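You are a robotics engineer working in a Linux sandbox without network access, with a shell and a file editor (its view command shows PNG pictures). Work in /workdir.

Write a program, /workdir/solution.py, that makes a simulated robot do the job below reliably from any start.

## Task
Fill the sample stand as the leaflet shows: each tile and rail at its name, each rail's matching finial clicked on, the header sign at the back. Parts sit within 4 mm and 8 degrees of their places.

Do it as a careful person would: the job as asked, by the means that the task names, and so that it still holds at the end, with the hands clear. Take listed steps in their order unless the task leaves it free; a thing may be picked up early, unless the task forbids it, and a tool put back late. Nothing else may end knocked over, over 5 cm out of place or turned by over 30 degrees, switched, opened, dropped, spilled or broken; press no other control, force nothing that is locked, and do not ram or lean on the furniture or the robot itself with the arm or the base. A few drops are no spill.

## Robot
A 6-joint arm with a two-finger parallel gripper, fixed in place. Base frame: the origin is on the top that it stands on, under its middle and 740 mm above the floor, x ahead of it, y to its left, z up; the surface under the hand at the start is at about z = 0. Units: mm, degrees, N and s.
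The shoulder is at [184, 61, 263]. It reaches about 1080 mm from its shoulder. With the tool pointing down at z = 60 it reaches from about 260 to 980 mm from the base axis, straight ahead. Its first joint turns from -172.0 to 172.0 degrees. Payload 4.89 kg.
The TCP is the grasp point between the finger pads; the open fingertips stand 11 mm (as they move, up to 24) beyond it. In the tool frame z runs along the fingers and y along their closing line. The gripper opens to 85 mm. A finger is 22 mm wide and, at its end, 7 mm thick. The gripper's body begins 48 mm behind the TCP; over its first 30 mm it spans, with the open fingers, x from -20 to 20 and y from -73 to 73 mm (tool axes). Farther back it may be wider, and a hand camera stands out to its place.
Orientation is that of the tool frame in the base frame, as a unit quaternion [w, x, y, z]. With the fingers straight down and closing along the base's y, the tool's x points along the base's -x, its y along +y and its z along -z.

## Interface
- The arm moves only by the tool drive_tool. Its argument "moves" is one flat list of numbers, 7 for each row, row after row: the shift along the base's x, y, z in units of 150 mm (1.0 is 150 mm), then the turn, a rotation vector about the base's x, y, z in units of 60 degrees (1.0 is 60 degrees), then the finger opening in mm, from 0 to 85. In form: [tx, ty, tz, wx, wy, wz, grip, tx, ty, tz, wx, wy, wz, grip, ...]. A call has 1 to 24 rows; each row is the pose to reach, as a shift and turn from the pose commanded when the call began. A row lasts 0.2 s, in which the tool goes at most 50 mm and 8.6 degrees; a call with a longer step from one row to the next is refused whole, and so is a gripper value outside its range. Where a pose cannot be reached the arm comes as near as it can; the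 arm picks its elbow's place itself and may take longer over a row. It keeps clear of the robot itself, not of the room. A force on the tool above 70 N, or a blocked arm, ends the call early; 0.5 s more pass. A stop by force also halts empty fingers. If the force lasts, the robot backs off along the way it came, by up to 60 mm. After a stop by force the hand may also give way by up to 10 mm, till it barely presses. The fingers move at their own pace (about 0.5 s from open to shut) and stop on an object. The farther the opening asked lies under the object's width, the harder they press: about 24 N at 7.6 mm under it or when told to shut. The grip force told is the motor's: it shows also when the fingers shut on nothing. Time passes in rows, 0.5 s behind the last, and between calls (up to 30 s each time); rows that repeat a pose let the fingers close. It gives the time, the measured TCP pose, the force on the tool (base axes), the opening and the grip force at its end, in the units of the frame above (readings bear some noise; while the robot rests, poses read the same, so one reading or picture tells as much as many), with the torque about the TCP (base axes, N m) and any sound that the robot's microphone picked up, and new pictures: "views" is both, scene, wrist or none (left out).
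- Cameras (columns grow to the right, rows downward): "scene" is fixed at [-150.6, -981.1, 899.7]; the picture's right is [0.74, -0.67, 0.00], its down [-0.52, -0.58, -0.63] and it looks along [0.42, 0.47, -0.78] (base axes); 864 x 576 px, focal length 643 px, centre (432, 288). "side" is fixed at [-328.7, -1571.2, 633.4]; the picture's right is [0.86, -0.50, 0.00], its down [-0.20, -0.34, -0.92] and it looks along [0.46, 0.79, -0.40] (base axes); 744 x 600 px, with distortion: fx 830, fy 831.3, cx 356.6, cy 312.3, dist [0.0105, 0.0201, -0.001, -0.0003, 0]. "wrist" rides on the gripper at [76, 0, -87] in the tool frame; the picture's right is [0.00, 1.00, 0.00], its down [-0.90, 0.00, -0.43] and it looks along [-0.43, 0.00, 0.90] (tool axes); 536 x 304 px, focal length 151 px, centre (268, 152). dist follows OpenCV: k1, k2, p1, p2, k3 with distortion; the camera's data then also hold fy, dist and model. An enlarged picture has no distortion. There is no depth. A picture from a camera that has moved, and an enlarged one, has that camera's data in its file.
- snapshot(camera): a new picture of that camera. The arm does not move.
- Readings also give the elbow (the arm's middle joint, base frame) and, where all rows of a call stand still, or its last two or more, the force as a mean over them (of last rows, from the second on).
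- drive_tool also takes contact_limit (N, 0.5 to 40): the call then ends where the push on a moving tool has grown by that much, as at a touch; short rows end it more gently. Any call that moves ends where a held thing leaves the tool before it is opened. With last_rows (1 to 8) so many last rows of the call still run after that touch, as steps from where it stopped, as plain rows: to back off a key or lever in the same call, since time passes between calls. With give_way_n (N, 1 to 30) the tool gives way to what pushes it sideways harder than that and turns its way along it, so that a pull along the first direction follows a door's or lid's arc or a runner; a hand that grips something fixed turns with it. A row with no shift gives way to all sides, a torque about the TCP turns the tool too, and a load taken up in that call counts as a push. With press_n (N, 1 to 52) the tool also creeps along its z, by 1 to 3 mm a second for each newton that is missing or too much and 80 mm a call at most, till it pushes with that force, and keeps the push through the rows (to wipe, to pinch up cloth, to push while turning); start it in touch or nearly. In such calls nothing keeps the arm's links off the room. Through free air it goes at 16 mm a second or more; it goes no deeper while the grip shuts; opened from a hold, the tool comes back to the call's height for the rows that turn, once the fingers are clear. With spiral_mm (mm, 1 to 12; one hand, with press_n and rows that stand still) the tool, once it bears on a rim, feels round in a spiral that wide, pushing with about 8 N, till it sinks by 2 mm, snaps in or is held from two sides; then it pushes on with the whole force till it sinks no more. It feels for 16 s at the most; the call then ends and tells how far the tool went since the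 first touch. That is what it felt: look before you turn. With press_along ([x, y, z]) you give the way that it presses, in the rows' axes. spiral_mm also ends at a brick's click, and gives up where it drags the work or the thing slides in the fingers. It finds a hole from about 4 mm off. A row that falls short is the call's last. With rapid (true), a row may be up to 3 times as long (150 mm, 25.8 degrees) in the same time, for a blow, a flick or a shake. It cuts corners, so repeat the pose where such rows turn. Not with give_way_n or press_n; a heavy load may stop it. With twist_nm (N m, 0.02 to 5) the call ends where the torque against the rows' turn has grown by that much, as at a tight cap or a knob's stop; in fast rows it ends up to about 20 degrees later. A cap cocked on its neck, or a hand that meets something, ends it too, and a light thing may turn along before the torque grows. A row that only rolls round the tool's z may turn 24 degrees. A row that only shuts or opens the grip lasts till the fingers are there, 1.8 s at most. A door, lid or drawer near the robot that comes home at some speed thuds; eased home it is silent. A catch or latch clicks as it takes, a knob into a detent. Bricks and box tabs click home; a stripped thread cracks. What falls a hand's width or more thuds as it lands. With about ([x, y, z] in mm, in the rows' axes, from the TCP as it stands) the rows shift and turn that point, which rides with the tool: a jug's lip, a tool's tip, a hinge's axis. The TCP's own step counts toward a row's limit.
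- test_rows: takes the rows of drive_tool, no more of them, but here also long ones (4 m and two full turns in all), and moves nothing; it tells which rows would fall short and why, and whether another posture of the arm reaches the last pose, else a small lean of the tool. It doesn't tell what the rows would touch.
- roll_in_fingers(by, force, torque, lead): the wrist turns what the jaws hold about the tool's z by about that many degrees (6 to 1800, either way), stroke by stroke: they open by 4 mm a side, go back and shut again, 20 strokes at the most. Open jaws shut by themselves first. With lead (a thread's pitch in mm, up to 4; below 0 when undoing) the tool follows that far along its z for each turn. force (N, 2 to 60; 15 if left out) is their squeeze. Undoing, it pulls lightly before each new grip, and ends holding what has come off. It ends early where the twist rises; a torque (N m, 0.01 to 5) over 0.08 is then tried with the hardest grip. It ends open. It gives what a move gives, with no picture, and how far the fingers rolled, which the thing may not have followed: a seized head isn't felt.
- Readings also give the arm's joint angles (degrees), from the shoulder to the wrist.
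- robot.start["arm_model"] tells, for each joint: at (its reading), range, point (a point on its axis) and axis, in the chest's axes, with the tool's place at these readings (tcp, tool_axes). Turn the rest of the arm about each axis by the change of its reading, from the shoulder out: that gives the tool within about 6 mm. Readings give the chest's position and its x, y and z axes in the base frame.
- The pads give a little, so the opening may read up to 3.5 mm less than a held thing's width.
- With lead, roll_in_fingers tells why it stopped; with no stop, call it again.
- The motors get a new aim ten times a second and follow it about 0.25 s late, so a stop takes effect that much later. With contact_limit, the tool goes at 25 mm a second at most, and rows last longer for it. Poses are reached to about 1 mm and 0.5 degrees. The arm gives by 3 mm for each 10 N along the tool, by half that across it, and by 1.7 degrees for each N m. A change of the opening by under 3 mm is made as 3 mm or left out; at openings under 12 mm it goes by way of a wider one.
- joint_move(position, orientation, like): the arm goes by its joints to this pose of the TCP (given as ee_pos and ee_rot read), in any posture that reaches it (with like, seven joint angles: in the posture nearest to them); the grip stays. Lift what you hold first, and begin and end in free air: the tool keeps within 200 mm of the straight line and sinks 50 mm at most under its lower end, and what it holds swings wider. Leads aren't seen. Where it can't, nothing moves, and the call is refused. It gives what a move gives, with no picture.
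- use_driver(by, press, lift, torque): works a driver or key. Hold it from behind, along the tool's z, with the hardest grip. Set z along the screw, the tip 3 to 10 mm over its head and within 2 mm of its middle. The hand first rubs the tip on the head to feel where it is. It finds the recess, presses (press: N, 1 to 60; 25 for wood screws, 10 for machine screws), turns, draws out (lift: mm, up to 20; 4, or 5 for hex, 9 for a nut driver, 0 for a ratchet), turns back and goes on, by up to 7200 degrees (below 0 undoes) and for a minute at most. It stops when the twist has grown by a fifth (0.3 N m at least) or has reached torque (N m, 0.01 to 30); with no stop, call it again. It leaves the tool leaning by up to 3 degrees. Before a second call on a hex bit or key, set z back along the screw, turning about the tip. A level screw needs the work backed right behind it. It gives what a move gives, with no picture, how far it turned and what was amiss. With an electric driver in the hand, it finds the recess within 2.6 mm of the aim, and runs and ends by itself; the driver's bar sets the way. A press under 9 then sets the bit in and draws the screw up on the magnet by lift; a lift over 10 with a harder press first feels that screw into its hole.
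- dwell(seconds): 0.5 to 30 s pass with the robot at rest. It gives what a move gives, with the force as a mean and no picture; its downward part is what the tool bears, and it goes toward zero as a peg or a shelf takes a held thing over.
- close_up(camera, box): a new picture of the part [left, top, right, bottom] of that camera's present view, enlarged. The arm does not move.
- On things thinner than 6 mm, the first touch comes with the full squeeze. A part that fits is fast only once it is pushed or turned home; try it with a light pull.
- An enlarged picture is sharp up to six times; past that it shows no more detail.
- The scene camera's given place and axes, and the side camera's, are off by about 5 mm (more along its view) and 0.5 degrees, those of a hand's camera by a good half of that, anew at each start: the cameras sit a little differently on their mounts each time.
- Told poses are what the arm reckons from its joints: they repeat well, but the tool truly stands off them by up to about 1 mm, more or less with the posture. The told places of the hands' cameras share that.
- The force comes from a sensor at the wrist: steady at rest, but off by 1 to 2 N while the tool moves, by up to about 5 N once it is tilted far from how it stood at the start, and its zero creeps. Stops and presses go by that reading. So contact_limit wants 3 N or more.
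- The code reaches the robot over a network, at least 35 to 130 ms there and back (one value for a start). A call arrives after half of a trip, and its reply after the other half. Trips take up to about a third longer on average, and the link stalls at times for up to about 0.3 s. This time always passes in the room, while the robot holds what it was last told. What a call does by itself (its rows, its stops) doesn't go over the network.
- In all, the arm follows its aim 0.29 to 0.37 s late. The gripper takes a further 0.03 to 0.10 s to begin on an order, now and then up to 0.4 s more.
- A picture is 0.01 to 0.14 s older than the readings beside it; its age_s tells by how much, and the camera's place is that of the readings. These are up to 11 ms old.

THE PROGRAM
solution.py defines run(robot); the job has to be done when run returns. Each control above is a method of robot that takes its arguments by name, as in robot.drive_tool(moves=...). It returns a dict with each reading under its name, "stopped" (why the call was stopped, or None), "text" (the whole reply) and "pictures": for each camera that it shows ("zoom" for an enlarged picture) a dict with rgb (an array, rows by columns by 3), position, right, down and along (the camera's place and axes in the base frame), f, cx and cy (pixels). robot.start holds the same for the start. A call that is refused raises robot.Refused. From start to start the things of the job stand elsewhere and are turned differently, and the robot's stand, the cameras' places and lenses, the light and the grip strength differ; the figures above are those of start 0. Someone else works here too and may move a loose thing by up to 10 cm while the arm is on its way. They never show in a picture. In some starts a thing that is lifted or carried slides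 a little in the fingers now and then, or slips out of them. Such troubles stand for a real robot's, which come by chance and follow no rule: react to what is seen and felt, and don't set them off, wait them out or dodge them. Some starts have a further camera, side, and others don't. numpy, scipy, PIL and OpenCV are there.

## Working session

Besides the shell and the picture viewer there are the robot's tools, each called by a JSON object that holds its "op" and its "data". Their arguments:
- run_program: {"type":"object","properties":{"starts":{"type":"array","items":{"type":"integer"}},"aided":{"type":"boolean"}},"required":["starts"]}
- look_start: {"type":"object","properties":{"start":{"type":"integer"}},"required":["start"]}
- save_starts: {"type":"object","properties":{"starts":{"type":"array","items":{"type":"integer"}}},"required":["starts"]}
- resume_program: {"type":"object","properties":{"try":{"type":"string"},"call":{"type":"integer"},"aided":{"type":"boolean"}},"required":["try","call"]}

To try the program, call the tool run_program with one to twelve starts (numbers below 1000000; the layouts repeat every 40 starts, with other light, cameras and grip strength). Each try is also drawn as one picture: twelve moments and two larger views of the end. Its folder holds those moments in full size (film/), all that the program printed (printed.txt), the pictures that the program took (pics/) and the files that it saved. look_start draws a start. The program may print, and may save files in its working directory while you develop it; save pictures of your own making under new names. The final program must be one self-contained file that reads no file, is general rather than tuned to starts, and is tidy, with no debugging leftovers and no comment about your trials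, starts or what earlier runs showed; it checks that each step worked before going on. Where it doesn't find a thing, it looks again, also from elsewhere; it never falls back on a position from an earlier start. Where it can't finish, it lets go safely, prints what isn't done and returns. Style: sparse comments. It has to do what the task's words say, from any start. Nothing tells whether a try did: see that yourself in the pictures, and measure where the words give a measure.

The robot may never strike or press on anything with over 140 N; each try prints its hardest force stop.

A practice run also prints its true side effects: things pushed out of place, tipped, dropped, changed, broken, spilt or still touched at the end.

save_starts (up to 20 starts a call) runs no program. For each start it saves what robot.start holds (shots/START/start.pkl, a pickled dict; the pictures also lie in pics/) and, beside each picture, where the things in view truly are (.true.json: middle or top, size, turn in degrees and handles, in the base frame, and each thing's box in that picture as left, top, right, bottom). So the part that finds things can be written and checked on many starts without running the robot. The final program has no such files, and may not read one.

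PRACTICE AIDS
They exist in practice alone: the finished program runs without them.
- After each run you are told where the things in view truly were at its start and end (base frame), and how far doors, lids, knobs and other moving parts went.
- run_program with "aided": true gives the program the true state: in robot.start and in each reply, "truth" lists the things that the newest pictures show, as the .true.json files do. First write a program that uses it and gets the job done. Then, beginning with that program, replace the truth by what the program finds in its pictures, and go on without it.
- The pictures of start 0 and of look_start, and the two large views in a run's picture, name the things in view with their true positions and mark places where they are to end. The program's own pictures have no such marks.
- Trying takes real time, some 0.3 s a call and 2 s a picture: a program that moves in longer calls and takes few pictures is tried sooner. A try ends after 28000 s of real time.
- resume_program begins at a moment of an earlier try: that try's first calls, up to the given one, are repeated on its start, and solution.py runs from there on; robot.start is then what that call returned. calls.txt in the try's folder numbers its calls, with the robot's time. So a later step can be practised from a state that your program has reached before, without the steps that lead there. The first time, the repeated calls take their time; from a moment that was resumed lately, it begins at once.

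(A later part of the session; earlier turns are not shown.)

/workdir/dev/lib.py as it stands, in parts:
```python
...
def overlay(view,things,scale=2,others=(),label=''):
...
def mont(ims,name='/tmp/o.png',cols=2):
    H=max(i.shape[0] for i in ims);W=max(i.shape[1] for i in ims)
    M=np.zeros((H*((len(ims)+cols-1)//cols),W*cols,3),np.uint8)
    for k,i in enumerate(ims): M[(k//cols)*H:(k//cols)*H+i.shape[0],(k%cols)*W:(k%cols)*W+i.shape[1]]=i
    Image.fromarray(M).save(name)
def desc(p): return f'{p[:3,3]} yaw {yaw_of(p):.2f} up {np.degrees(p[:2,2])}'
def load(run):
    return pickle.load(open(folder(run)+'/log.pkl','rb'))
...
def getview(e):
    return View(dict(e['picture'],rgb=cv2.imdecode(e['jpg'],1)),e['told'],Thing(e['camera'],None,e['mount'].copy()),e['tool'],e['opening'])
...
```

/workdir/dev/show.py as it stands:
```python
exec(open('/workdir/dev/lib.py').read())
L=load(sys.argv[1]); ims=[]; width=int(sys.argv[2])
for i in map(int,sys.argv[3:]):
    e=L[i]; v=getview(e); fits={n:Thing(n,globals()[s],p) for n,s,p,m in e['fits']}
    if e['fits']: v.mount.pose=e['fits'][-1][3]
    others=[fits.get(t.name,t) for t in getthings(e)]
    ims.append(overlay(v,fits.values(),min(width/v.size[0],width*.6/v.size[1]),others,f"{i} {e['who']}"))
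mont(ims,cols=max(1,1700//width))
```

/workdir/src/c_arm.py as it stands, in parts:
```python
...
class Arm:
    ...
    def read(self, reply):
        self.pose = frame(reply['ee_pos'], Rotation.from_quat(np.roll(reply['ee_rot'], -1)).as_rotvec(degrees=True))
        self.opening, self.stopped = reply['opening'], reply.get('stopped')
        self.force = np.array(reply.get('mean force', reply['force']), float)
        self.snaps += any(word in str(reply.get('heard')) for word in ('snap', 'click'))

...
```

```bash
cd /workdir; cat src/a_geometry.py
```

```text
"""Fill the sample stand: header sign, tiles, rails, then finials, in the leaflet's order.

Things are found by fitting their edges in the pictures. Poses are 4 x 4 matrices; mm, degrees, N.
"""
import collections
import contextlib
import functools
import heapq
import itertools
import operator
import re

import cv2
import numpy as np
from scipy.optimize import linear_sum_assignment
from scipy.spatial.transform import Rotation

UP = np.array([0., 0., 1.])
first = operator.itemgetter(0)


class Trouble(Exception):
    """A step did not work."""


# ---------------------------------------------------------------- poses

def frame(place=(0, 0, 0), turn=(0, 0, 0)):
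    pose = np.eye(4)
    pose[:3, :3] = Rotation.from_rotvec(turn, degrees=True).as_matrix()
    pose[:3, 3] = place
    return pose


def flat(x, y, yaw, z=0):
    return frame((x, y, z), (0, 0, yaw))


def hand(place, heading, lean=0):
    """Tool pose: fingers down, camera behind them as seen along heading, tips leaned forward."""
    return frame(place, (0, 0, heading)) @ frame(turn=(0, 180 - lean, 0))


def inv(pose):
    return np.linalg.inv(pose)


def apply(pose, points):
    return np.asarray(points, float) @ pose[:3, :3].T + pose[:3, 3]


def raised(pose, height):
    return frame((0, 0, height)) @ pose


def at_least(pose, height):
    return raised(pose, max(0, height - pose[2, 3]))


def backed(pose, distance):
    return pose @ frame((0, 0, -distance))


def turn_of(pose):
    return Rotation.from_matrix(pose[:3, :3]).as_rotvec(degrees=True)


def yaw_of(pose):
    return np.degrees(np.arctan2(pose[1, 0], pose[0, 0]))


def wrap(angle):
    return (angle + 180) % 360 - 180


def norm(v):
    return np.linalg.norm(v, axis=-1)


def unit(v):
    return v / np.maximum(norm(v), 1e-9)[..., None]


def angle(a, b):
    return np.degrees(np.arccos(np.clip(unit(a) @ unit(b), -1, 1)))


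def swing(a, b):
    """The least turn that takes direction a to direction b."""
    return unit(np.cross(a, b)) * angle(a, b)


def blend(a, b, share):
    pose = frame(turn=share * turn_of(b @ inv(a))) @ a
    pose[:3, 3] = a[:3, 3] + share * (b - a)[:3, 3]
    return pose


def subdivide(path, step, turn):
    """The path after its first pose, in pieces of at most step mm and turn degrees."""
    poses = []
    for a, b in zip(path, path[1:]):
        count = int(max(norm((b - a)[:3, 3]) / step, norm(turn_of(b @ inv(a))) / turn)) + 1
        poses += [blend(a, b, (i + 1) / count) for i in range(count)]
    return poses


def grid(*axes):
    return np.stack(np.meshgrid(*axes, indexing='ij'), -1).reshape(-1, len(axes)).astype(float)


# ---------------------------------------------------------------- shapes

def line(a, b, step=5.):
    """Edge samples: rows of point and tangent."""
    a, b = np.array(a, float), np.array(b, float)
    count = max(3, int(norm(b - a) / step))
    share = (np.arange(count)[:, None] + 1) / (count + 1)
    return np.hstack([a + share * (b - a), np.tile(unit(b - a), (count, 1))])


def rectangle(x0, x1, y0, y1, z, step=5.):
    corners = [(x0, y0, z), (x1, y0, z), (x1, y1, z), (x0, y1, z)]
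    return np.vstack([line(corners[i - 1], corners[i], step) for i in range(4)])


def circle(centre, radius, count=24, axis=UP):
    a = unit(np.cross(axis, [1, 0, 0] if abs(axis[0]) < .8 else [0, 1, 0]))
    b = np.cross(axis, a)
    t = np.linspace(0, 2 * np.pi, count, endpoint=False)[:, None]
    return np.hstack([centre + radius * (np.cos(t) * a + np.sin(t) * b), np.cos(t) * b - np.sin(t) * a])


def box(x0, x1, y0, y1, z0, z1, rounding=0):
    """A solid: middle, half sizes, and a radius that is added all round."""
    return [(x0 + x1) / 2, (y0 + y1) / 2, (z0 + z1) / 2,
            abs(x1 - x0) / 2, abs(y1 - y0) / 2, abs(z1 - z0) / 2, rounding]


def entry(starts, rays, solids):
    """How many times its length each ray goes before it meets the solids; infinite where it misses them."""
    half = solids[:, 3:6] + .85 * solids[:, 6:] - .3
    rays = np.where(abs(rays) < 1e-6, 1e-6, rays)[:, None]
    offset = solids[:, :3] - starts[..., None, :]
    a, b = (offset - half) / rays, (offset + half) / rays
    enter, leave = np.minimum(a, b).max(2), np.maximum(a, b).min(2)
    return np.where(leave > np.maximum(enter, 0), enter, np.inf).min(1)


def shaded(points, eye, solids):
    """Which points the solids hide from the eye."""
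    return entry(points, eye - points, solids) < 1


def gap(points, solids):
    """Each point's distance from the solids; below 0 inside."""
    out = abs(points[:, None] - solids[:, :3]) - solids[:, 3:6]
    return (norm(np.maximum(out, 0)) + np.minimum(out.max(2), 0) - solids[:, 6]).min(1)


def bounds(solids):
    half = solids[:, 3:6] + solids[:, 6:]
    return (solids[:, :3] - half).min(0), (solids[:, :3] + half).max(0)


def patch(colour, xs, ys, z):
    points = grid(xs, ys, [z])
    return np.hstack([points, np.tile(colour, (len(points), 1))])


WOOD, PAPER, TABLE = (200, 150, 80), (205, 200, 190), (140, 140, 135)
FOAM, FELT, SHADE, SLATE = (82, 80, 88), (55, 80, 60), (120, 115, 105), (30, 36, 45)


def table_round(x, y):
    xs, ys = np.linspace(-x, x, 8), np.linspace(-y, y, 6)
    return [patch(TABLE, xs, [-y - 16, y + 16], 0), patch(TABLE, [-x - 14, x + 14], ys, 0)]


class Block:
    """Boxes with fixed edges, and coloured patches to spot them by."""

    def __init__(self, solids, lines=(), patches=()):
        self.solids = np.array(solids, float)
        self.lines = np.vstack(lines) if lines else np.zeros((0, 6))
        self.patches = np.vstack(patches) if patches else None
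        self.middle, self.hull = np.zeros(3), self.lines[:, :3]

    def edges(self, eye):
        return self.lines[~shaded(self.lines[:, :3], eye, self.solids)]


class Plate:
    """A tile or the sign: x across, y through, z up from the middle of its foot; the top corners are round."""

    def __init__(self, width, thickness, height, corner, bevel):
        self.width, self.thickness, self.height, self.bevel = width, thickness, height, bevel
        self.middle = np.array([0, 0, height / 2])
        self.solids = np.array([box(-width / 2, width / 2, -thickness / 2, thickness / 2, 0, height)])
        self.core = grid(np.linspace(-.4, .4, 6) * width, [0], np.linspace(.1, .9, 7) * height)
        self.hull = self.middle + grid(np.linspace(-.5, .5, width // 14 + 2) * width, [-thickness / 2, thickness / 2],
                                       np.linspace(-.5, .5, 6) * height)
        self.corners = [(self.middle + [x * (width / 2 - r), 0, z * (height / 2 - r)], r)
                        for x, z, r in ((1, 1, corner), (-1, 1, corner), (-1, -1, bevel), (1, -1, bevel))]
        rim = []
        for i, (centre, r) in enumerate(self.corners):
            for t in np.radians(90 * i + np.array([15, 45, 75, 90])):
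                out = np.array([np.cos(t), 0, np.sin(t)])
                rim.append([*centre + (r - bevel) * out, *out])
            following, next_r = self.corners[(i + 1) % 4]
            rim += [[*p[:3], *out] for p in line(rim[-1][:3], following + (next_r - bevel) * out, 3.5)]
        self.rim, self.out = np.hsplit(np.array(rim), 2)

    def edges(self, eye):
        """The outline: where the line of sight grazes the rounded borders of the two faces."""
        found = []
        across = np.array([0., 1., 0.])
        reach = (self.thickness / 2 - self.bevel) * across
        for side in (-1, 1):
            spine = self.rim + side * reach
            sight = eye - spine
            wall, face = (sight * self.out).sum(1), side * sight[:, 1]
            grazed = (wall > self.bevel) != (face > self.bevel)
            bulge = unit(abs(face)[:, None] * self.out + side * abs(wall)[:, None] * across)
            found.append(np.hstack([spine + self.bevel * bulge, np.cross(self.out, across)])[grazed])
        for (centre, r), sign in itertools.product(self.corners, (-1, 1)):
            sight = (eye - centre)[[0, 2]]
            t = np.arctan2(sight[1], sight[0]) + sign * np.arccos(min(1, r / norm(sight)))
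            out = np.array([np.cos(t), 0, np.sin(t)])
            if (out * (centre - self.middle) >= 0).all():
                found.append(line(centre + r * out - reach, centre + r * out + reach, .7))
        return np.vstack(found)


class Turned:
    """A rail or finial: drums (radius, from z, to z) and perhaps a ball (radius, z) on one axis."""

    def __init__(self, drums, ball, solids):
        self.drums, self.ball, self.solids = drums, ball, np.array(solids, float)
        self.width = self.thickness = 2 * (ball or drums[0])[0]
        self.height = 2 * ball[1] if ball else drums[0][2]
        self.middle = np.array([0, 0, self.height / 2])
        rings = [(r, z) for r, z0, z1 in drums for z in np.linspace(z0, z1, int(z1 - z0) // 16 + 2)]
        if ball:
            rings += [(ball[0] * np.cos(t), ball[1] + ball[0] * np.sin(t)) for t in np.linspace(-1.5, 1.5, 7)]
        self.hull = np.vstack([circle((0, 0, z), r, 8)[:, :3] for r, z in rings])
        self.core = self.middle + (grid(*[np.linspace(-6, 6, 4)] * 3) if ball else
                                   grid([-4, 4], [-4, 4], np.linspace(-35, 35, 10)))

    def inside(self, points):
        radius, z = norm(points[..., :2]), points[..., 2]
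        within = norm(points - self.middle) < self.ball[0] - .15 if self.ball else np.zeros(z.shape, bool)
        for r, z0, z1 in self.drums:
            within |= (radius < r - .15) & (z > z0 + .15) & (z < z1 - .15)
        return within

    def edges(self, eye):
        found = []
        for r, z0, z1 in self.drums:
            found += [circle((0, 0, z), r, int(8 + 2 * r)) for z in (z0, z1)]
            if norm(eye[:2]) > r:
                for sign in (-1, 1):
                    t = np.arctan2(eye[1], eye[0]) + sign * np.arccos(r / norm(eye[:2]))
                    x, y = r * np.cos(t), r * np.sin(t)
                    found.append(line((x, y, z0), (x, y, z1), 3))
        if self.ball:
            r, sight = self.ball[0], eye - self.middle
            sine = r / norm(sight)
            found.append(circle(self.middle + unit(sight) * r * sine, r * np.sqrt(1 - sine ** 2), 48, unit(sight)))
        found = np.vstack(found)
        steps = np.array([0, 1, 2, 3.5, 5, 7, 10, 13, 17, 21, 26])[:, None, None]
        return found[~self.inside(found[:, :3] + steps * unit(eye - found[:, :3])).any(0)]


TILE = Plate(54, 8, 72, 8, 1.1)
SIGN = Plate(180, 5, 75, 8, .8)
RAIL = Turned([(10, 0, 80), (4, 80, 89.3)], None,
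              [box(0, 0, 0, 0, 10, 70, 10), box(-8, 8, -8, 8, 0, 80), box(0, 0, 0, 0, 80, 86, 4)])
BALL = Turned([], (13.5, 18.5), [box(0, 0, 0, 0, 18.5, 18.5, 13.5)])
FINIAL = Turned([(12, .2, 3.9), (8, 3.9, 7.7)], (13.5, 18.5),
                [box(0, 0, 0, 0, 18.5, 18.5, 13.5), box(-9, 9, -9, 9, 2, 2, 2)])

# Sockets: where a part's foot rests, in its holder's frame (x along, y to the back), and their depth.
SIGN_SEAT = (-55, 60, 74)
TILE_SEATS = [(x, y, z) for y, z in ((4, 34), (-51, 10)) for x in (15, -55, -125)]
RAIL_SEATS = [(115, y, 10) for y in (54, 0, -54)]
SIGN_BERTH = (0, 100, 11)
TILE_BERTHS = [(x, y, 11) for x in (-48, 48) for y in (-75, -15, 45)]
RAIL_BERTHS = [(x, 50, 11) for x in (-55, 0, 55)]
FINIAL_SEAT = (0, 0, 80)
DEPTH = {SIGN: 16, TILE: 16, RAIL: 24, FINIAL: 10}
SPINS = {SIGN: [0, 180], TILE: [0, 180], RAIL: range(0, 360, 15), FINIAL: range(0, 360, 15)}

# In the order of the leaflet's steps, which is also that of the seats.
ENAMELS = {'yellow': (200, 150, 25), 'black': (28, 28, 30), 'green': (45, 95, 60),
           'cream': (205, 190, 150), 'red': (150, 35, 35), 'blue': (50, 75, 125)}
METALS = {'nickel': (130, 128, 122), 'copper': (150, 75, 45), 'brass': (150, 115, 35)}

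STAND = Block(
    [box(-165, 55, -85, -30, 0, 26), box(-165, 55, -30, 25, 0, 50),
     box(-165, 55, 25, 85, 0, 90), box(55, 165, -85, 85, 0, 34)],
    [line((-165, -85, 26), (55, -85, 26), 8), line((-165, -85, 26), (-165, -30, 26)),
     line((-165, -30, 50), (55, -30, 50), 8), line((-165, -30, 50), (-165, 25, 50)),
     line((55, -30, 50), (55, 25, 50)), rectangle(-165, 55, 25, 85, 90, 8),
     line((55, -85, 34), (165, -85, 34)), line((165, -85, 34), (165, 85, 34)),
     line((55, 85, 34), (165, 85, 34)), rectangle(-145.6, 35.6, 56.9, 63.1, 90)]
    + [rectangle(x - 27.6, x + 27.6, y - 4.6, y + 4.6, z + 16) for x, y, z in TILE_SEATS]
    + [circle((x, y, 34), 10.4) for x, y, _ in RAIL_SEATS],
    [patch(WOOD, np.linspace(-155, 45, 7), [36, 76], 90), patch(WOOD, [136, 156], np.linspace(-75, 75, 6), 34),
     patch(WOOD, [75, 100], [-76, -27, 27], 34), patch(PAPER, np.linspace(-150, 40, 8), [-72], 26),
     patch(PAPER, np.linspace(-150, 40, 8), [-17], 50), patch(WOOD, np.linspace(-150, 40, 5), [-38], 26)]
    + table_round(165, 85))

TILE_BOARD = Block(
    [box(-110, 110, -130, 130, 0, 9), box(-100, 100, -100, 120, 0, 27)],
    [rectangle(-110, 110, -130, 130, 8.8, 8), rectangle(-100, 100, -100, 120, 27, 8)],
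    [patch(FOAM, [-92, 0, 92], np.linspace(-90, 110, 7), 27), patch(FOAM, [-48, 48], [-92, -45, 15, 75], 27),
     patch(FELT, np.linspace(-95, 95, 12), [-116], 9)] + table_round(110, 130))

RAIL_BOARD = Block(
    [box(-95, 95, -95, 95, 0, 9), box(-85, 85, 20, 80, 0, 29)],
    [rectangle(-95, 95, -95, 95, 8.8, 7), rectangle(-85, 85, 20, 80, 29)]
    + [circle((x, y, 29), 11, 16) for x, y, _ in RAIL_BERTHS],
    [patch(FELT, np.linspace(-80, 80, 6), [-80, -50, -20, 5], 9),
     patch(FOAM, [-77, -28, 28, 77], [29, 50, 71], 29)] + table_round(95, 95))

HOLDERS = STAND, TILE_BOARD, RAIL_BOARD
BERTHS = {TILE_BOARD: np.array([box(x - 28, x + 28, y - 5, y + 5, z, 27) for x, y, z in TILE_BERTHS]
                               + [box(-91, 91, 97, 103, 11, 27)]),
          RAIL_BOARD: np.array([box(x, x, y, y, z, 29, 11) for x, y, z in RAIL_BERTHS])}

# The leaflet's frame lies under the middle of its lower edge; the sheet leans back. Behind it is out of bounds.
SHEET = frame((0, 0, 5.5), (60, 0, 0))
SHEET_CORNERS = apply(SHEET, [(-210, 0, 0), (210, 0, 0), (210, 300, 0), (-210, 300, 0)])
LEAFLET = Block(
    [box(-210, 210, .57 * z + 7, 193, 0, z + 15) for z in range(0, 265, 15)] + [box(-600, 600, 200, 260, 0, 900)],
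    [line(SHEET_CORNERS[i - 1], SHEET_CORNERS[i], 10) for i in range(4)],
    [np.hstack([apply(SHEET, p[:, :3]), p[:, 3:]]) for p in (
        patch(PAPER, np.linspace(-195, 195, 9), [15, 140, 288], 0), patch(PAPER, [-198, 198], [50, 100, 190, 240], 0),
        patch(SHADE, np.linspace(-195, 195, 9), [-18, 318], 0), patch(SHADE, [-228, 228], np.linspace(20, 280, 7), 0))])

SHOULDER = np.array([60., 0., 263.])
ROBOT = Block([box(-110, 160, -205, 140, 62, 102), box(60, 60, 0, 0, 160, 280, 70),
               box(-85, -85, -160, -160, 100, 900, 40), box(-70, 100, -110, 80, 0, 62)])


def fingertip(opening):
    """How far the fingertips stand beyond the TCP."""
    return np.sqrt(57.5 ** 2 - (opening / 2 - 5.5) ** 2) - 33.3


def gripper(opening):
    """The hand's solids in the tool frame; the camera comes last."""
    h, tip = opening / 2, fingertip(opening)
    solids = []
    for s in (-1, 1):
        solids += [box(-11, 11, s * h, s * (h + 7.5), tip - 38, tip),
                   box(-8, 8, s * (h + 7), s * (h + 14), tip - 38, tip - 6),
                   box(-17, 17, s * (h + 1), s * (h + 22), tip - 50, tip - 37),
                   box(-17, 17, s * (h + 1), s * (h + 33), tip - 60, tip - 44),
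                   box(-18, 18, s * (.6 * h + 1), s * (.6 * h + 47), tip - 73, tip - 58),
                   box(-20, 20, s * 4, s * (63 + .25 * h), -98, tip - 71)]
    return np.array(solids + [box(-20, 20, -30, 30, -80, -50), box(-40, 40, -42, 42, -200, -72),
                              box(-52, 52, -52, 52, -300, -200), box(-62, -30, -20, 20, -122, -74),
                              box(40, 96, -16, 16, -125, -82)])


def skin(solids):
    """Points on the solids' faces, closest together on the small ones."""
    points = []
    for solid in solids:
        half = solid[3:6] + solid[6]
        step = np.clip(np.sort(half)[1] / 2, 4, 12)
        lattice = grid(*[np.linspace(-1, 1, int(np.ceil(2 * h / step)) + 1) for h in half])
        points.append(solid[:3] + half * lattice[abs(lattice).max(1) == 1])
    return np.vstack(points)


@functools.cache
def hand_skin(opening):
    return skin(gripper(opening))


class Thing:
    """Something with a pose; it rides along with its holder, if it has one."""

    def __init__(self, name, shape, local=None, holder=None):
        self.name, self.shape, self.local, self.holder = name, shape, local, holder
        self.tone = self.seat = self.berth = self.last_seen = None
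        self.missed = []  # where the fingers shut on nothing

    @property
    def pose(self):
        return self.holder.pose @ self.local if self.holder else self.local

    @pose.setter
    def pose(self, pose):
        self.local = inv(self.holder.pose) @ pose if self.holder else pose

    @property
    def middle(self):
        return apply(self.pose, self.shape.middle)

    @property
    def corners(self):
        return apply(self.pose, grid(*zip(self.shape.hull.min(0), self.shape.hull.max(0))))

    @property
    def hull(self):
        return apply(self.pose, self.shape.hull)

    def attach(self, holder):
        pose, self.holder = self.pose, holder
        self.pose = pose


def gaps(points, things, most=25.):
    """Each point's distance from the things and the table, counted up to most."""
    least = np.minimum(points[:, 2], most)
    for thing in things:
        low, high = bounds(thing.shape.solids)
        local = apply(inv(thing.pose), points)
        near = ((local > low - most) & (local < high + most)).all(1)
        least[near] = np.minimum(least[near], gap(local[near], thing.shape.solids))
    return least


def relief(spots, things, radius):
    """The lowest places over the spots at which a ball of about this radius has room."""
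    points = np.c_[spots[:, :2], np.full(len(spots), float(radius))]
    crowded = np.ones(len(points), bool)
    for _ in range(55):
        crowded[crowded] = gaps(points[crowded], things, radius) < radius - 1.5
        points[crowded, 2] += 3
    return points
```

```bash
cd /workdir; cat src/b_vision.py
```

```text
# ---------------------------------------------------------------- vision

class View:
    """A picture and the camera that took it. mount holds that camera's calibrated correction."""

    def __init__(self, picture, told, mount, tool, opening):
        self.told, self.mount, self.tool, self.opening = told, mount, tool, opening
        self.f, self.centre = picture['f'], np.array([picture['cx'], picture['cy']]) - .5
        self.rgb = cv2.GaussianBlur(np.asarray(picture['rgb'], np.float32), (0, 0), .7)
        self.size = np.array(self.rgb.shape[1::-1])

    @property
    def pose(self):
        return self.told @ self.mount.pose

    @property
    def eye(self):
        return self.pose[:3, 3]

    def project(self, points):
        local = apply(inv(self.pose), points)
        return self.centre + self.f * local[..., :2] / np.maximum(local[..., 2:], 1e-3)

    def within(self, pixels, margin=3):
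        return ((pixels > margin) & (pixels < self.size - 1 - margin)).all(-1)

    def sample(self, pixels, image=None):
        image = self.rgb if image is None else image
        where = np.clip(pixels, -9, 9999).astype(np.float32).reshape(-1, 2)
        count = len(where)
        where = np.vstack([where, np.zeros((1024 - count % 1024, 2), np.float32)]).reshape(-1, 1024, 2)
        values = cv2.remap(image, where, None, cv2.INTER_LINEAR, borderMode=cv2.BORDER_REPLICATE)
        return values.reshape(-1, 3)[:count].reshape(*pixels.shape[:-1], 3)

    def obstacles(self, things):
        """The hand and the things, each as the way into its frame and its solids."""
        riding = norm(self.eye - self.tool[:3, 3]) < 150
        return [(inv(self.tool), gripper(self.opening)[:-1 if riding else None])] + [
            (inv(thing.pose), thing.shape.solids) for thing in things]

    def sees(self, points, others=()):
        seen = self.within(self.project(points), 4)
        for back, solids in self.obstacles(others):
            seen[seen] = ~shaded(apply(back, points[seen]), apply(back, self.eye), solids)
        return seen


class Trace:
    """A thing's expected edges in one view, with the picture's contrast across each of them."""

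    def __init__(self, shape, pose, view, others=()):
        edges = shape.edges(apply(inv(pose), view.eye))
        points, tangents = apply(pose, edges[:, :3]), edges[:, 3:] @ pose[:3, :3].T
        keep = view.sees(points, others) & (norm(np.cross(tangents, unit(points - view.eye))) > .15)
        self.view, self.points, tangents = view, points[keep], tangents[keep]
        self.pixels = view.project(self.points)
        self.along = unit(view.project(self.points + .1 * tangents) - self.pixels)
        self.across = self.along[:, ::-1] * [1, -1]
        moved = [view.project(self.points + .1 * axis) - self.pixels for axis in np.eye(3)]
        self.rate = np.stack([(m * self.across).sum(1) * 10 for m in moved], 1)
        self.scale = norm(self.rate)

    def jacobian(self, axes):
        """Pixels across the edge for each mm and degree that the points move about the frame axes."""
        lever = np.radians(np.cross(self.points - axes[:3, 3], self.rate))
        return np.hstack([self.rate @ axes[:3, :3], lever @ axes[:3, :3]])

    def contrast(self, reach):
        """Offsets in half pixels up to reach, and the strength of an edge (0 to 1) at each."""
        offsets = np.arange(-2 * reach - 1, 2 * reach + 2) / 2
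        lines = self.pixels[:, None] + offsets[:, None] * self.across[:, None]
        colours = sum(self.view.sample(lines + k * self.along[:, None]) for k in (-2, -.7, .7, 2)) / 4
        slope = norm(colours[:, 2:] - colours[:, :-2]) / (colours.mean((1, 2))[:, None] + 30)
        return offsets[1:-1], slope / (slope + .08)

    def nearest(self, width):
        """Each edge's offset to the likeliest contrast peak within about width pixels, and its strength."""
        offsets, strength = self.contrast(int(2 * np.max(width, initial=1)) + 2)
        left, middle, right = strength[:, :-2], strength[:, 1:-1], strength[:, 2:]
        peaks = middle * (middle >= left) * (middle > right)
        best = np.argmax(peaks * np.exp(-.5 * (offsets[1:-1] / width[:, None]) ** 2), 1)
        rows = np.arange(len(best))
        a, b, c = left[rows, best], middle[rows, best], right[rows, best]
        shift = np.clip((a - c) / np.minimum(a - 2 * b + c, -1e-6) / 4, -.25, .25)
        return offsets[1:-1][best] + shift, peaks[rows, best]

    def hits(self):
        tolerance = np.maximum(.7, .3 * self.scale)
        offset, strength = self.nearest(1.5 * tolerance)
        return (abs(offset) < tolerance) & (strength > .25)


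def hits(thing, views, others=()):
    """Which of the thing's expected edges the pictures show."""
    others = [other for other in others if other is not thing]
    traces = [Trace(thing.shape, thing.pose, view, others) for view in views]
    return np.concatenate([trace.hits() for trace in traces if len(trace.points)] + [np.zeros(0, bool)])


def support(thing, views, others=()):
    shown = hits(thing, views, others)
    return shown.sum() / (len(shown) + 4)


def coverage(block, view, others):
    """Like support, but low where little of the block is in view."""
    shown = hits(block, [view], others)
    return shown.sum() / max(len(shown), .4 * len(block.shape.lines))


def best_jump(traces, jacobians, spread, random):
    """The change of pose, within about twice spread, that lays most edges on contrast."""
    jacobian = np.vstack(jacobians) * spread
    reach = int(min(3 * norm(jacobian).max() + 4, 70))
    strength = np.vstack([trace.contrast(reach)[1] for trace in traces]).astype(np.float32)
    strength -= cv2.blur(strength, (25, 1))
    rows = np.arange(len(strength))[::1 + len(strength) // 400]
    best, typical = np.zeros(len(spread)), np.median(norm(jacobian))
    slides = np.kron(np.eye(len(spread))[spread > 1e-3], np.linspace(-3, 3, 81)[:, None])
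    for size in (1, .5, .25, .12, .06):
        soft = cv2.GaussianBlur(strength, (0, 0), max(.5, .4 * size * typical), sigmaY=.01)
        for steps in (size * random.normal(size=(1200, len(spread))), slides):
            trials = np.vstack([best, best + steps])
            cells = np.clip(np.rint(2 * (trials @ jacobian[rows].T + reach)), 0, 4 * reach).astype(int)
            best = trials[np.argmax(soft[rows, cells].mean(1) - .002 * (trials ** 2).sum(1))]
    return best * spread


def fit(thing, views, spread, others=(), axes=None, mount_spread=None, jumps=1):
    """Move the thing's pose onto the pictures' edges, and return its support.

    spread is the doubt in mm and degrees about axes (default: its own axes at its middle).
    With mount_spread the camera's mount is calibrated along with it.
    """
    others = [other for other in others if other is not thing]
    axes = thing.pose @ frame(thing.shape.middle) if axes is None else axes
    mount = views[0].mount
    first_pose, first_mount = thing.pose, mount.pose
    spread = np.maximum(np.r_[spread, np.zeros(6) if mount_spread is None else mount_spread], 1e-4)
    change, random = np.zeros(12), np.random.default_rng(0)
    for width in [None] * jumps + [3, 2, 1.4, 1, 1]:
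        members = [thing] + [other for other in others if other.holder is thing and width is None]
        traces = [Trace(member.shape, member.pose, view, [other for other in others + [thing] if other is not member])
                  for member in members for view in views]
        traces = [trace for trace in traces if len(trace.points)]
        if sum(len(trace.points) for trace in traces) < 12:
            return 0.
        jacobians = [np.hstack([t.jacobian(axes @ frame(change[:3])), -t.jacobian(t.view.pose)]) for t in traces]
        if width is None:
            change += best_jump(traces, jacobians, spread / (3 if change.any() else 1), random)
        else:
            normal, pull = np.diag(spread ** -2), -change / spread ** 2
            for trace, jacobian in zip(traces, jacobians):
                noise = np.hypot(.35, .12 * trace.scale)
                offset, strength = trace.nearest(2 * width * noise)
                weight = strength / (2 * noise) ** 2 / (1 + (offset / (width * noise)) ** 2) ** 1.5
                normal += jacobian.T @ (weight[:, None] * jacobian)
                pull += jacobian.T @ (weight * offset)
            change += np.linalg.solve(normal, pull)
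        thing.pose = axes @ frame(change[:3], change[3:6]) @ inv(axes) @ first_pose
        if mount_spread is not None:
            mount.pose = first_mount @ frame(change[6:9], change[9:])
    return support(thing, views, others)


def tones(rgb):
    """Brightness and two hues, on a log scale so that a colour cast only shifts them."""
    r, g, b = np.moveaxis(np.log(np.asarray(rgb, np.float32) + 8), -1, 0)
    return np.stack([(r + g + b) / 5, 2 * (r - g), 1.5 * (g - b)], -1)


def likeness(shape, places, view, blur):
    """How well the view's colours correlate with the shape's patches at each place (x, y, yaw)."""
    scale = view.f / norm(view.eye - [*places[:, :2].mean(0), 0])
    image = cv2.GaussianBlur(tones(view.rgb), (0, 0), max(.5, blur * scale))
    wanted = tones(shape.patches[:, 3:])
    wanted -= wanted.mean(0)
    scores = np.zeros(len(places))
    for yaw in np.unique(places[:, 2]):
        rows = np.flatnonzero(places[:, 2] == yaw)
        points = apply(flat(0, 0, yaw), shape.patches[:, :3]) + places[rows, None] * [1, 1, 0]
        pixels = view.project(points)
        seen = view.within(pixels)[..., None]
        found = view.sample(pixels, image)
        found = (found - (found * seen).sum(1, keepdims=True) / (seen.sum(1, keepdims=True) + 1e-6)) * seen
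        energy = (found ** 2).sum((1, 2)) + .02 * len(wanted)
        scores[rows] = (found * wanted).sum((1, 2)) / np.sqrt(energy * (wanted ** 2).sum())
    return scores


def peaks(places, scores, count, apart):
    """The best places that differ by more than apart in some coordinate."""
    found, scores = [], scores.copy()
    while len(found) < count and scores.max(initial=-9) > -9:
        best = np.argmax(scores)
        found.append((places[best], scores[best]))
        offset = places - places[best]
        offset[:, 2] = wrap(offset[:, 2])
        scores[(abs(offset) <= apart).all(1)] = -9
    return found


def spot(shape, views, centre, radius, count, others=()):
    """The likeliest poses of a block within radius of centre, where none of the others stands."""
    def score(places, blur):
        return sum(np.maximum(likeness(shape, places, view, blur), 0) ** 2 for view in views)

    steps = np.arange(-radius, radius + 1, 16)
    spots = grid(centre[0] + steps, centre[1] + steps, [5])
    spots = spots[norm(spots[:, :2] - centre[:2]) <= radius]
    for other in others:
        spots = spots[gap(apply(inv(other.pose), spots), other.shape.solids) > (15 if shape is LEAFLET else 65)]
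    places = np.vstack([spots * [1, 1, 0] + [0, 0, yaw] for yaw in range(0, 360, 10)])
    found = []
    for place, _ in peaks(places, score(places, 6), count + 2, (50, 50, 30)):
        near = place + grid(np.arange(-20, 21, 4), np.arange(-20, 21, 4), np.arange(-10, 11, 2))
        scores = score(near, 3)
        found.append((scores.max(), flat(*near[np.argmax(scores)])))
    return [pose for _, pose in sorted(found, key=first, reverse=True)[:count]]


def roundness(view, centres, radius):
    """How much the view looks like a metal ball at each centre: an outline, calm around it, a glint within."""
    sight = unit(centres - view.eye)
    a = unit(np.cross(sight, view.pose[:3, 1]))
    middle = view.project(centres)
    u, v = (view.project(centres + radius * axis) - middle for axis in (a, np.cross(sight, a)))
    t = np.linspace(0, 2 * np.pi, 20, endpoint=False)[:, None]
    spokes = np.cos(t) * u[:, None] + np.sin(t) * v[:, None]
    inner, outer, far = (view.sample(middle[:, None] + k * spokes) for k in (.8, 1.15, 1.5))

    def contrast(p, q, half=.12):
        step = norm(p - q) / ((p + q).mean(-1) / 2 + 30)
        return step / (step + half)

    size = int(np.median(norm(u))) | 1
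    around = cv2.dilate(cv2.erode(view.rgb, np.ones((size, 1))), np.ones((size, 1)))
    around = np.maximum(around, cv2.dilate(cv2.erode(view.rgb, np.ones((1, size))), np.ones((1, size))))
    glint = cv2.dilate(contrast(view.rgb, around, .8), np.ones((size, size)))
    return (contrast(inner, outer) - contrast(outer, far)).mean(1) + .4 * view.sample(middle, cv2.merge([glint] * 3))[:, 0]


def ball_guesses(views, centre, half, things):
    """Poses round the centre at which the views show something like a finial; the likeliest first."""
    steps = np.arange(-half, half, 2.5)
    holders = [thing for thing in things if thing.shape in HOLDERS]
    points = relief(centre[:2] + grid(steps, steps), holders, 13) + 3 * UP
    points = points[gaps(points, things) > 8]
    seen = [view.sees(points, things) for view in views]
    scores = sum(roundness(view, points, 13.5) * mask for view, mask in zip(views, seen)) / (sum(seen) + .3)
    found = []
    for point, score in peaks(points, scores, 12, 16):
        ball = Thing('ball', BALL, frame(point - BALL.middle))
        found.append((score + fit(ball, views, [1.5, 1.5, 3, 0, 0, 0], things), ball.pose))
    return sorted(found, key=first, reverse=True)


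def contours(rgb, valid):
    """The strength (0 to 1) of the edges in each of eight directions."""
    image, (y, x), slopes = np.log(np.float32(rgb) + 20), np.mgrid[-4:5, -4:5], []
    for t in np.arange(8) * np.pi / 8:
        across, along = x * np.cos(t) + y * np.sin(t), y * np.cos(t) - x * np.sin(t)
        kernel = across * np.exp(-across ** 2 / 1.3 - along ** 2 / 9)
        slopes.append(norm(cv2.filter2D(image, -1, kernel / (kernel * across).sum())))
    slopes = np.dstack(slopes)
    slopes = np.maximum(slopes - np.roll(slopes, 4, 2) - .008, 0)
    return slopes / (slopes + .03) * cv2.erode(np.uint8(valid), np.ones((5, 5)))[..., None]


class Changes:
    """Half-size maps of what is new in a view, as against the known things and the earlier views of the same spots.

    odds tells where the tone is more like the wanted one than like what was there, edges where there are new edges.
    """

    def __init__(self, view, tone, things, earlier):
        self.view, size = view, view.size[::-1] // 2
        pixels = 2 * grid(*map(range, size))[:, ::-1]
        rays = unit(np.c_[(pixels - view.centre) / view.f, np.ones(len(pixels))]) @ view.pose[:3, :3].T
        depths = [entry(apply(back, view.eye), rays @ back[:3, :3].T, solids) for back, solids in view.obstacles(things)]
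        depths = np.array(depths + [view.eye[2] / np.maximum(-rays[:, 2], .1)])
        plain = np.array([False] + [thing.shape in HOLDERS for thing in things] + [True])[depths.argmin(0)].reshape(size)
        self.depth = depths.min(0).reshape(size)
        points = view.eye + rays.reshape(*size, 3) * (self.depth[..., None] - 1)
        rgb, levels = cv2.pyrDown(view.rgb)[:size[0], :size[1]], np.rint(points[..., 2] / 4)
        found, novelty = tones(rgb), np.zeros(size)
        for level in np.unique(levels[plain]):
            same = plain & (levels == level)
            novelty[same] = off_colour(found[same], np.median(found[same], 0))
        known = contours(3 * points[..., 2:].repeat(3, 2), plain) / 2
        for thing in things:
            if thing.shape in BERTHS:
                slot = gap(apply(inv(thing.pose), points.reshape(-1, 3)), BERTHS[thing.shape]).reshape(size) < 3
                known[slot], novelty[slot] = 1, 0
        for old, old_things in earlier:
            seen, before = plain.copy(), old.sample(old.project(points))
            seen[plain] = old.sees(points[plain], old_things)
            novelty[seen] = np.minimum(novelty, off_colour(found, tones(before)))[seen]
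            known = np.maximum(known, contours(before, seen))
        self.odds = plain * np.clip(np.log((novelty ** 2 + .05 ** 2) / (off_colour(found, tone) ** 2 / 3 + .12 ** 2)), -1, 1)
        self.scale = view.f / 2 / np.median(self.depth)
        known = cv2.dilate(np.float32(known), np.ones((2 * int(1.2 * self.scale + 1) + 1,) * 2))
        edges = contours(rgb, plain)
        self.edges = np.float32(np.maximum(edges - 1.2 * known, .3 * edges))

    def soften(self, blur):
        """Spread the maps over about so many mm."""
        width = blur * self.scale
        edges = cv2.dilate(self.edges, cv2.getStructuringElement(cv2.MORPH_ELLIPSE, (2 * int(width + 1) + 1,) * 2))
        self.soft = cv2.GaussianBlur(np.float32(np.dstack([edges - .2, self.odds])), (0, 0), width / 2)

    def read(self, points, layers):
        """The soft maps' values at points in the camera's frame, or 0 where they are hidden; the last holds the odds."""
        pixels = (self.view.centre + 1 + self.view.f * points[..., :2] / np.maximum(points[..., 2:], 1)) / 2
        column, row = np.moveaxis(np.clip(pixels, 0, self.view.size // 2 - 1).astype(int), -1, 0)
        shown = self.view.within(2 * pixels) & (norm(points) < self.depth[row, column] + 3)
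        return self.soft[row, column, layers] * shown


@functools.cache
def outlines(shape):
    """For sights at every tenth degree of bearing and height: edge samples round the shape's middle, and its area."""
    edges, areas = [], []
    for turn in Rotation.from_euler('ZY', grid(range(0, 360, 10), range(0, 181, 10)) + .1, degrees=True).as_matrix():
        found = shape.edges(shape.middle + 250 * turn[:, 2]) - [*shape.middle, 0, 0, 0]
        spacing = np.minimum(norm(found[:, :3] - np.roll(found[:, :3], 1, 0)), 3.5)
        lengths = np.cumsum(spacing * norm(np.cross(found[:, 3:], turn[:, 2])))
        edges.append(found[np.searchsorted(lengths, np.linspace(.01, .99, 40) * lengths[-1])])
        areas.append(cv2.contourArea(cv2.convexHull(np.float32(shape.hull @ turn[:, :2]))))
    return np.float32(edges), np.array(areas) / max(areas)


class Search:
    """Random trials for the pose of a part that lies anyhow."""

    def __init__(self, part, views, things, earlier):
        self.shape, self.views, self.things = part.shape, views, [thing for thing in things if thing is not part]
        self.maps = [Changes(view, part.tone, self.things, [] if part.shape is FINIAL else earlier) for view in views]
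        self.size = min(part.shape.height / 70, 1)

    def score(self, places, turns, blur):
        """How well each trial's outline lies on new edges, and its face on the part's tone."""
        total, (edges, areas) = 0, outlines(self.shape)
        for changes in self.maps:
            changes.soften(blur * self.size)
            back = inv(changes.view.pose)
            middles, axes = np.float32(apply(back, places))[:, None], np.float32(back[:3, :3] @ turns).transpose(0, 2, 1)
            x, y, z = (axes * -unit(middles)).sum(2).T
            bearing, height = np.rint(np.degrees([np.arctan2(y, x), np.arccos(z.clip(-1, 1))]) / 10).astype(int)
            sight = bearing % 36 * 19 + height
            points, along = middles + edges[sight, :, :3] @ axes, edges[sight, :, 3:] @ axes
            step = along[..., :2] - points[..., :2] * along[..., 2:] / points[..., 2:]
            layers = np.rint(np.arctan2(step[..., 1], step[..., 0]) * 8 / np.pi + 4).astype(int) % 8
            total += changes.read(points, layers).mean(1) * (1 + areas[sight])
            if self.shape is not FINIAL:
                face = middles + np.float32(self.shape.core[::2] - self.shape.middle) @ axes
                total += .4 * areas[sight] * changes.read(face, -1).mean(1)
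        return total / len(self.maps)

    def merit(self, pose):
        return self.score(apply(pose, [self.shape.middle]), pose[None, :3, :3], 1)[0]

    def first_trials(self, low, high, sockets, random, count):
        """Places and turns: mostly where the views show something new, and also askew in the sockets."""
        points = random.uniform(low, high, (20 * count, 3))
        odds = -points[:, 2] / 80
        for changes in self.maps:
            changes.soften(8 * self.size)
            changes.soft[..., 0] = changes.soft[..., :8].max(2) + changes.soft[..., -1] * (self.shape is not FINIAL)
            odds += 4 / len(self.maps) * changes.read(apply(inv(changes.view.pose), points), 0)
        odds = np.exp(odds - 20 * (gaps(points, self.things) < .4 * self.shape.thickness))
        places = random.choice(points, count, p=odds / odds.sum())
        angles = random.uniform([0, -60, 0], [360, 150, 360], (count, 3)).clip(0, [360, 90, 360])
        angles[::2, 2] = 0
        turns = Rotation.from_euler('ZXY', angles, degrees=True).as_matrix()
        for index, (pose, tilt) in enumerate(itertools.product(sockets, np.linspace(-45, 45, 91))):
            place = self.shape.middle + random.uniform([-15, 0, 0], [15, 0, 20])
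            askew = pose @ (frame(place, (0, tilt, 0)) if isinstance(self.shape, Plate) else frame(self.shape.middle))
            places[index], turns[index] = askew[:3, 3], askew[:3, :3]
        return places, turns

    def guesses(self, low, high, count, sockets=()):
        """The likeliest poses with their middles about within these bounds, each with its merit."""
        random = np.random.default_rng(0)
        places, turns = self.first_trials(low, high, sockets, random, count)
        scores, cell = self.score(places, turns, 7), (high - low)[0] / 5
        for keep, spread in ((600, 12), (300, 9), (200, 7), (120, 5), (60, 4), (40, 3), (24, 2), (15, 1)):
            crowds = collections.defaultdict(itertools.count)
            order = sorted(np.argsort(-scores), key=lambda index: next(crowds[tuple(places[index, :2] // cell)]) >= keep // 5)
            best = np.repeat(order[:keep], count // keep)
            noise = random.normal(size=(count, 6)) * spread * (random.random((count, 6)) < .5)
            places = places[best] + noise[:, :3] * self.size
            turns = Rotation.from_rotvec(noise[:, 3:] * 2 / self.size, degrees=True).as_matrix() @ turns[best]
            scores = self.score(places, turns, .6 * spread)
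            best = scores.reshape(keep, -1).argmax(1) + np.arange(keep) * (count // keep)
            places, turns, scores = places[best], turns[best], scores[best]
        found = []
        for place, turn in zip(places, turns):
            trial = Thing('trial', self.shape, frame(place, turn_of(turn)) @ frame(-self.shape.middle))
            shown = fit(trial, self.views, 3 * [2 * self.size] + 3 * [3 / self.size], self.things, jumps=2)
            found.append((shown / 2 + self.merit(trial.pose), trial.pose))
        return sorted(found, key=first, reverse=True)


def off_colour(found, wanted):
    return norm((found - wanted) * [.5, 1, 1])


def colour(thing, views, others):
    """The tones that the views show inside the thing's outline."""
    points = apply(thing.pose, thing.shape.core)
    others = [other for other in others if other is not thing]
    found = np.vstack([tones(view.sample(view.project(points))) for view in views])
    seen = np.concatenate([view.sees(points, others) for view in views])
    return np.median(found[seen] if seen.sum() > 4 else found, 0)
```

```bash
cd /workdir; python3 dev/show.py 17:79 850 132 133 134 136; awk '/^\[[0-9]+\]/{t=substr($1,2)+0} t>=2940&&t<=3050' runs/017_start79/trace.txt | cut -c1-170 | head -20; grep -n "2978\|297[0-9]\." runs/017_start79/calls.txt | head -5 | cut -c1-300
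```

```text
[2942] scan nickel rail 286 [ 518.42 -308.85    0.  ] 240 TRUE [354.0, -595.0, 55.0] yaw -84.0 tilt 0 
     0.51 [627.52 -58.97  80.3 ] [ 0.32 -0.88 -0.35] 
     0.49 [662.12 -52.14  42.36] [ 0.29 -0.9  -0.32] 
     0.49 [686.56 -54.79  15.67] [ 0.25 -0.93 -0.27] 
     0.47 [679.66 -91.82  23.1 ] [ 0.18 -0.96 -0.21] 
     0.43 [650.98 -80.5   54.62] [ 0.32 -0.88 -0.35] 
     kept 5
[2978]   stop: stopped in row 19: the force on the tool passed its limit at [636.6 -46.3 217.8] F [-0.1  0.7  0.8] o 85.2
1389:1389 2970.7 s drive_tool
1390:1390 2970.7 s close_up
1391:1391 2971.0 s test_rows
1392:1392 2971.8 s test_rows
1393:1393 2972.4 s test_rows
```

View /tmp/o.png

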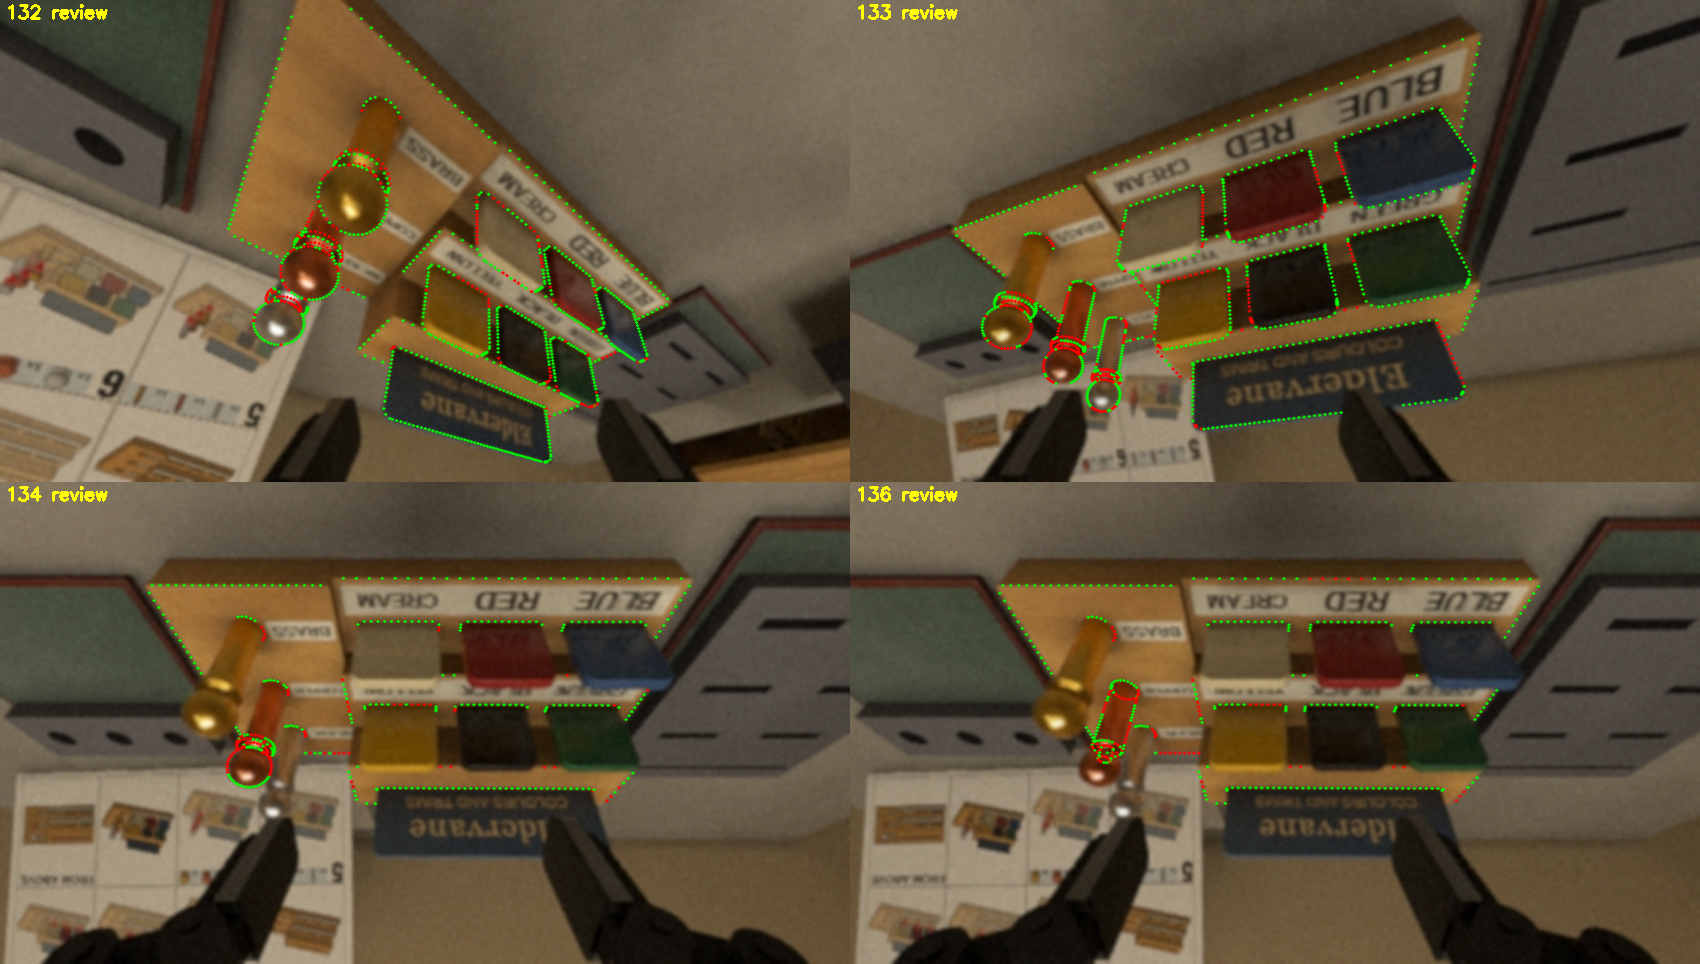

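```bash
cd /workdir; cat dev/raw.py; python3 - <<'E'
exec(open('/workdir/dev/lib.py').read())
L=load('17:79')
for i in range(284,291):
    e=L[i]; print(i,e['clock'],e['who'],e['tool'][:3,3],e['tool'][:3,2])
for n,s,p in L[286]['things']:
    if s in('LEAFLET','STAND'): print(n,desc(p))
ims=[overlay(getview(L[i]),[],1.5,[],i) for i in (284,285,286,287)]
mont(ims)
E
ls runs/017_start79/film; grep -n "leaflet" runs/017_start79/trace.txt | head -3
```

```text
exec(open('/workdir/dev/lib.py').read())
L=load(sys.argv[1]); w=int(sys.argv[2])
ims=[]
for i in map(int,sys.argv[3:]):
    im=cv2.imdecode(L[i]['jpg'],1); im=cv2.resize(im,None,fx=w/im.shape[1],fy=w/im.shape[1],interpolation=cv2.INTER_CUBIC); cv2.putText(im,f"{i} {L[i]['who']}",(5,18),0,.6,(255,255,0),2); ims.append(im)
mont(ims,cols=max(1,1700//w))
284 2922.6 go_round [ 393.3 -309.3  362.8] [ 0.26 -0.   -0.97]
285 2928.4 go_round [ 541.2 -431.6  363. ] [-0.05  0.26 -0.96]
286 2941.8 go_round [ 539.3 -185.9  362.9] [-0.04 -0.25 -0.97]
287 2970.7 go_round [616.1 -55.3 238. ] [ 0.26  0.   -0.97]
288 3157.9 go_round [ 162.7 -525.4  337.2] [ 0.45 -0.19 -0.87]
289 3167.7 go_round [ 383.3 -619.6  402.3] [-0. -0. -1.]
290 3173.3 go_round [ 415.5 -487.1  381. ] [-0.13 -0.22 -0.97]
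stand [ 299.11 -479.79    1.03] yaw -89.96 up [-0.14  0.08]
leaflet [ 462.9  -766.71    0.  ] yaw -86.35 up [ 0. -0.]
00_0s.png
01_110s.png
02_336s.png
03_644s.png
04_1105s.png
05_1719s.png
06_2371s.png
07_3597s.png
08_4221s.png
09_4942s.png
10_6082s.png
11_6964s.png
5:[28] located leaflet True [ 462.9  -766.71    0.  ] yaw -86.4 up [ 0. -0.] 1.00
```

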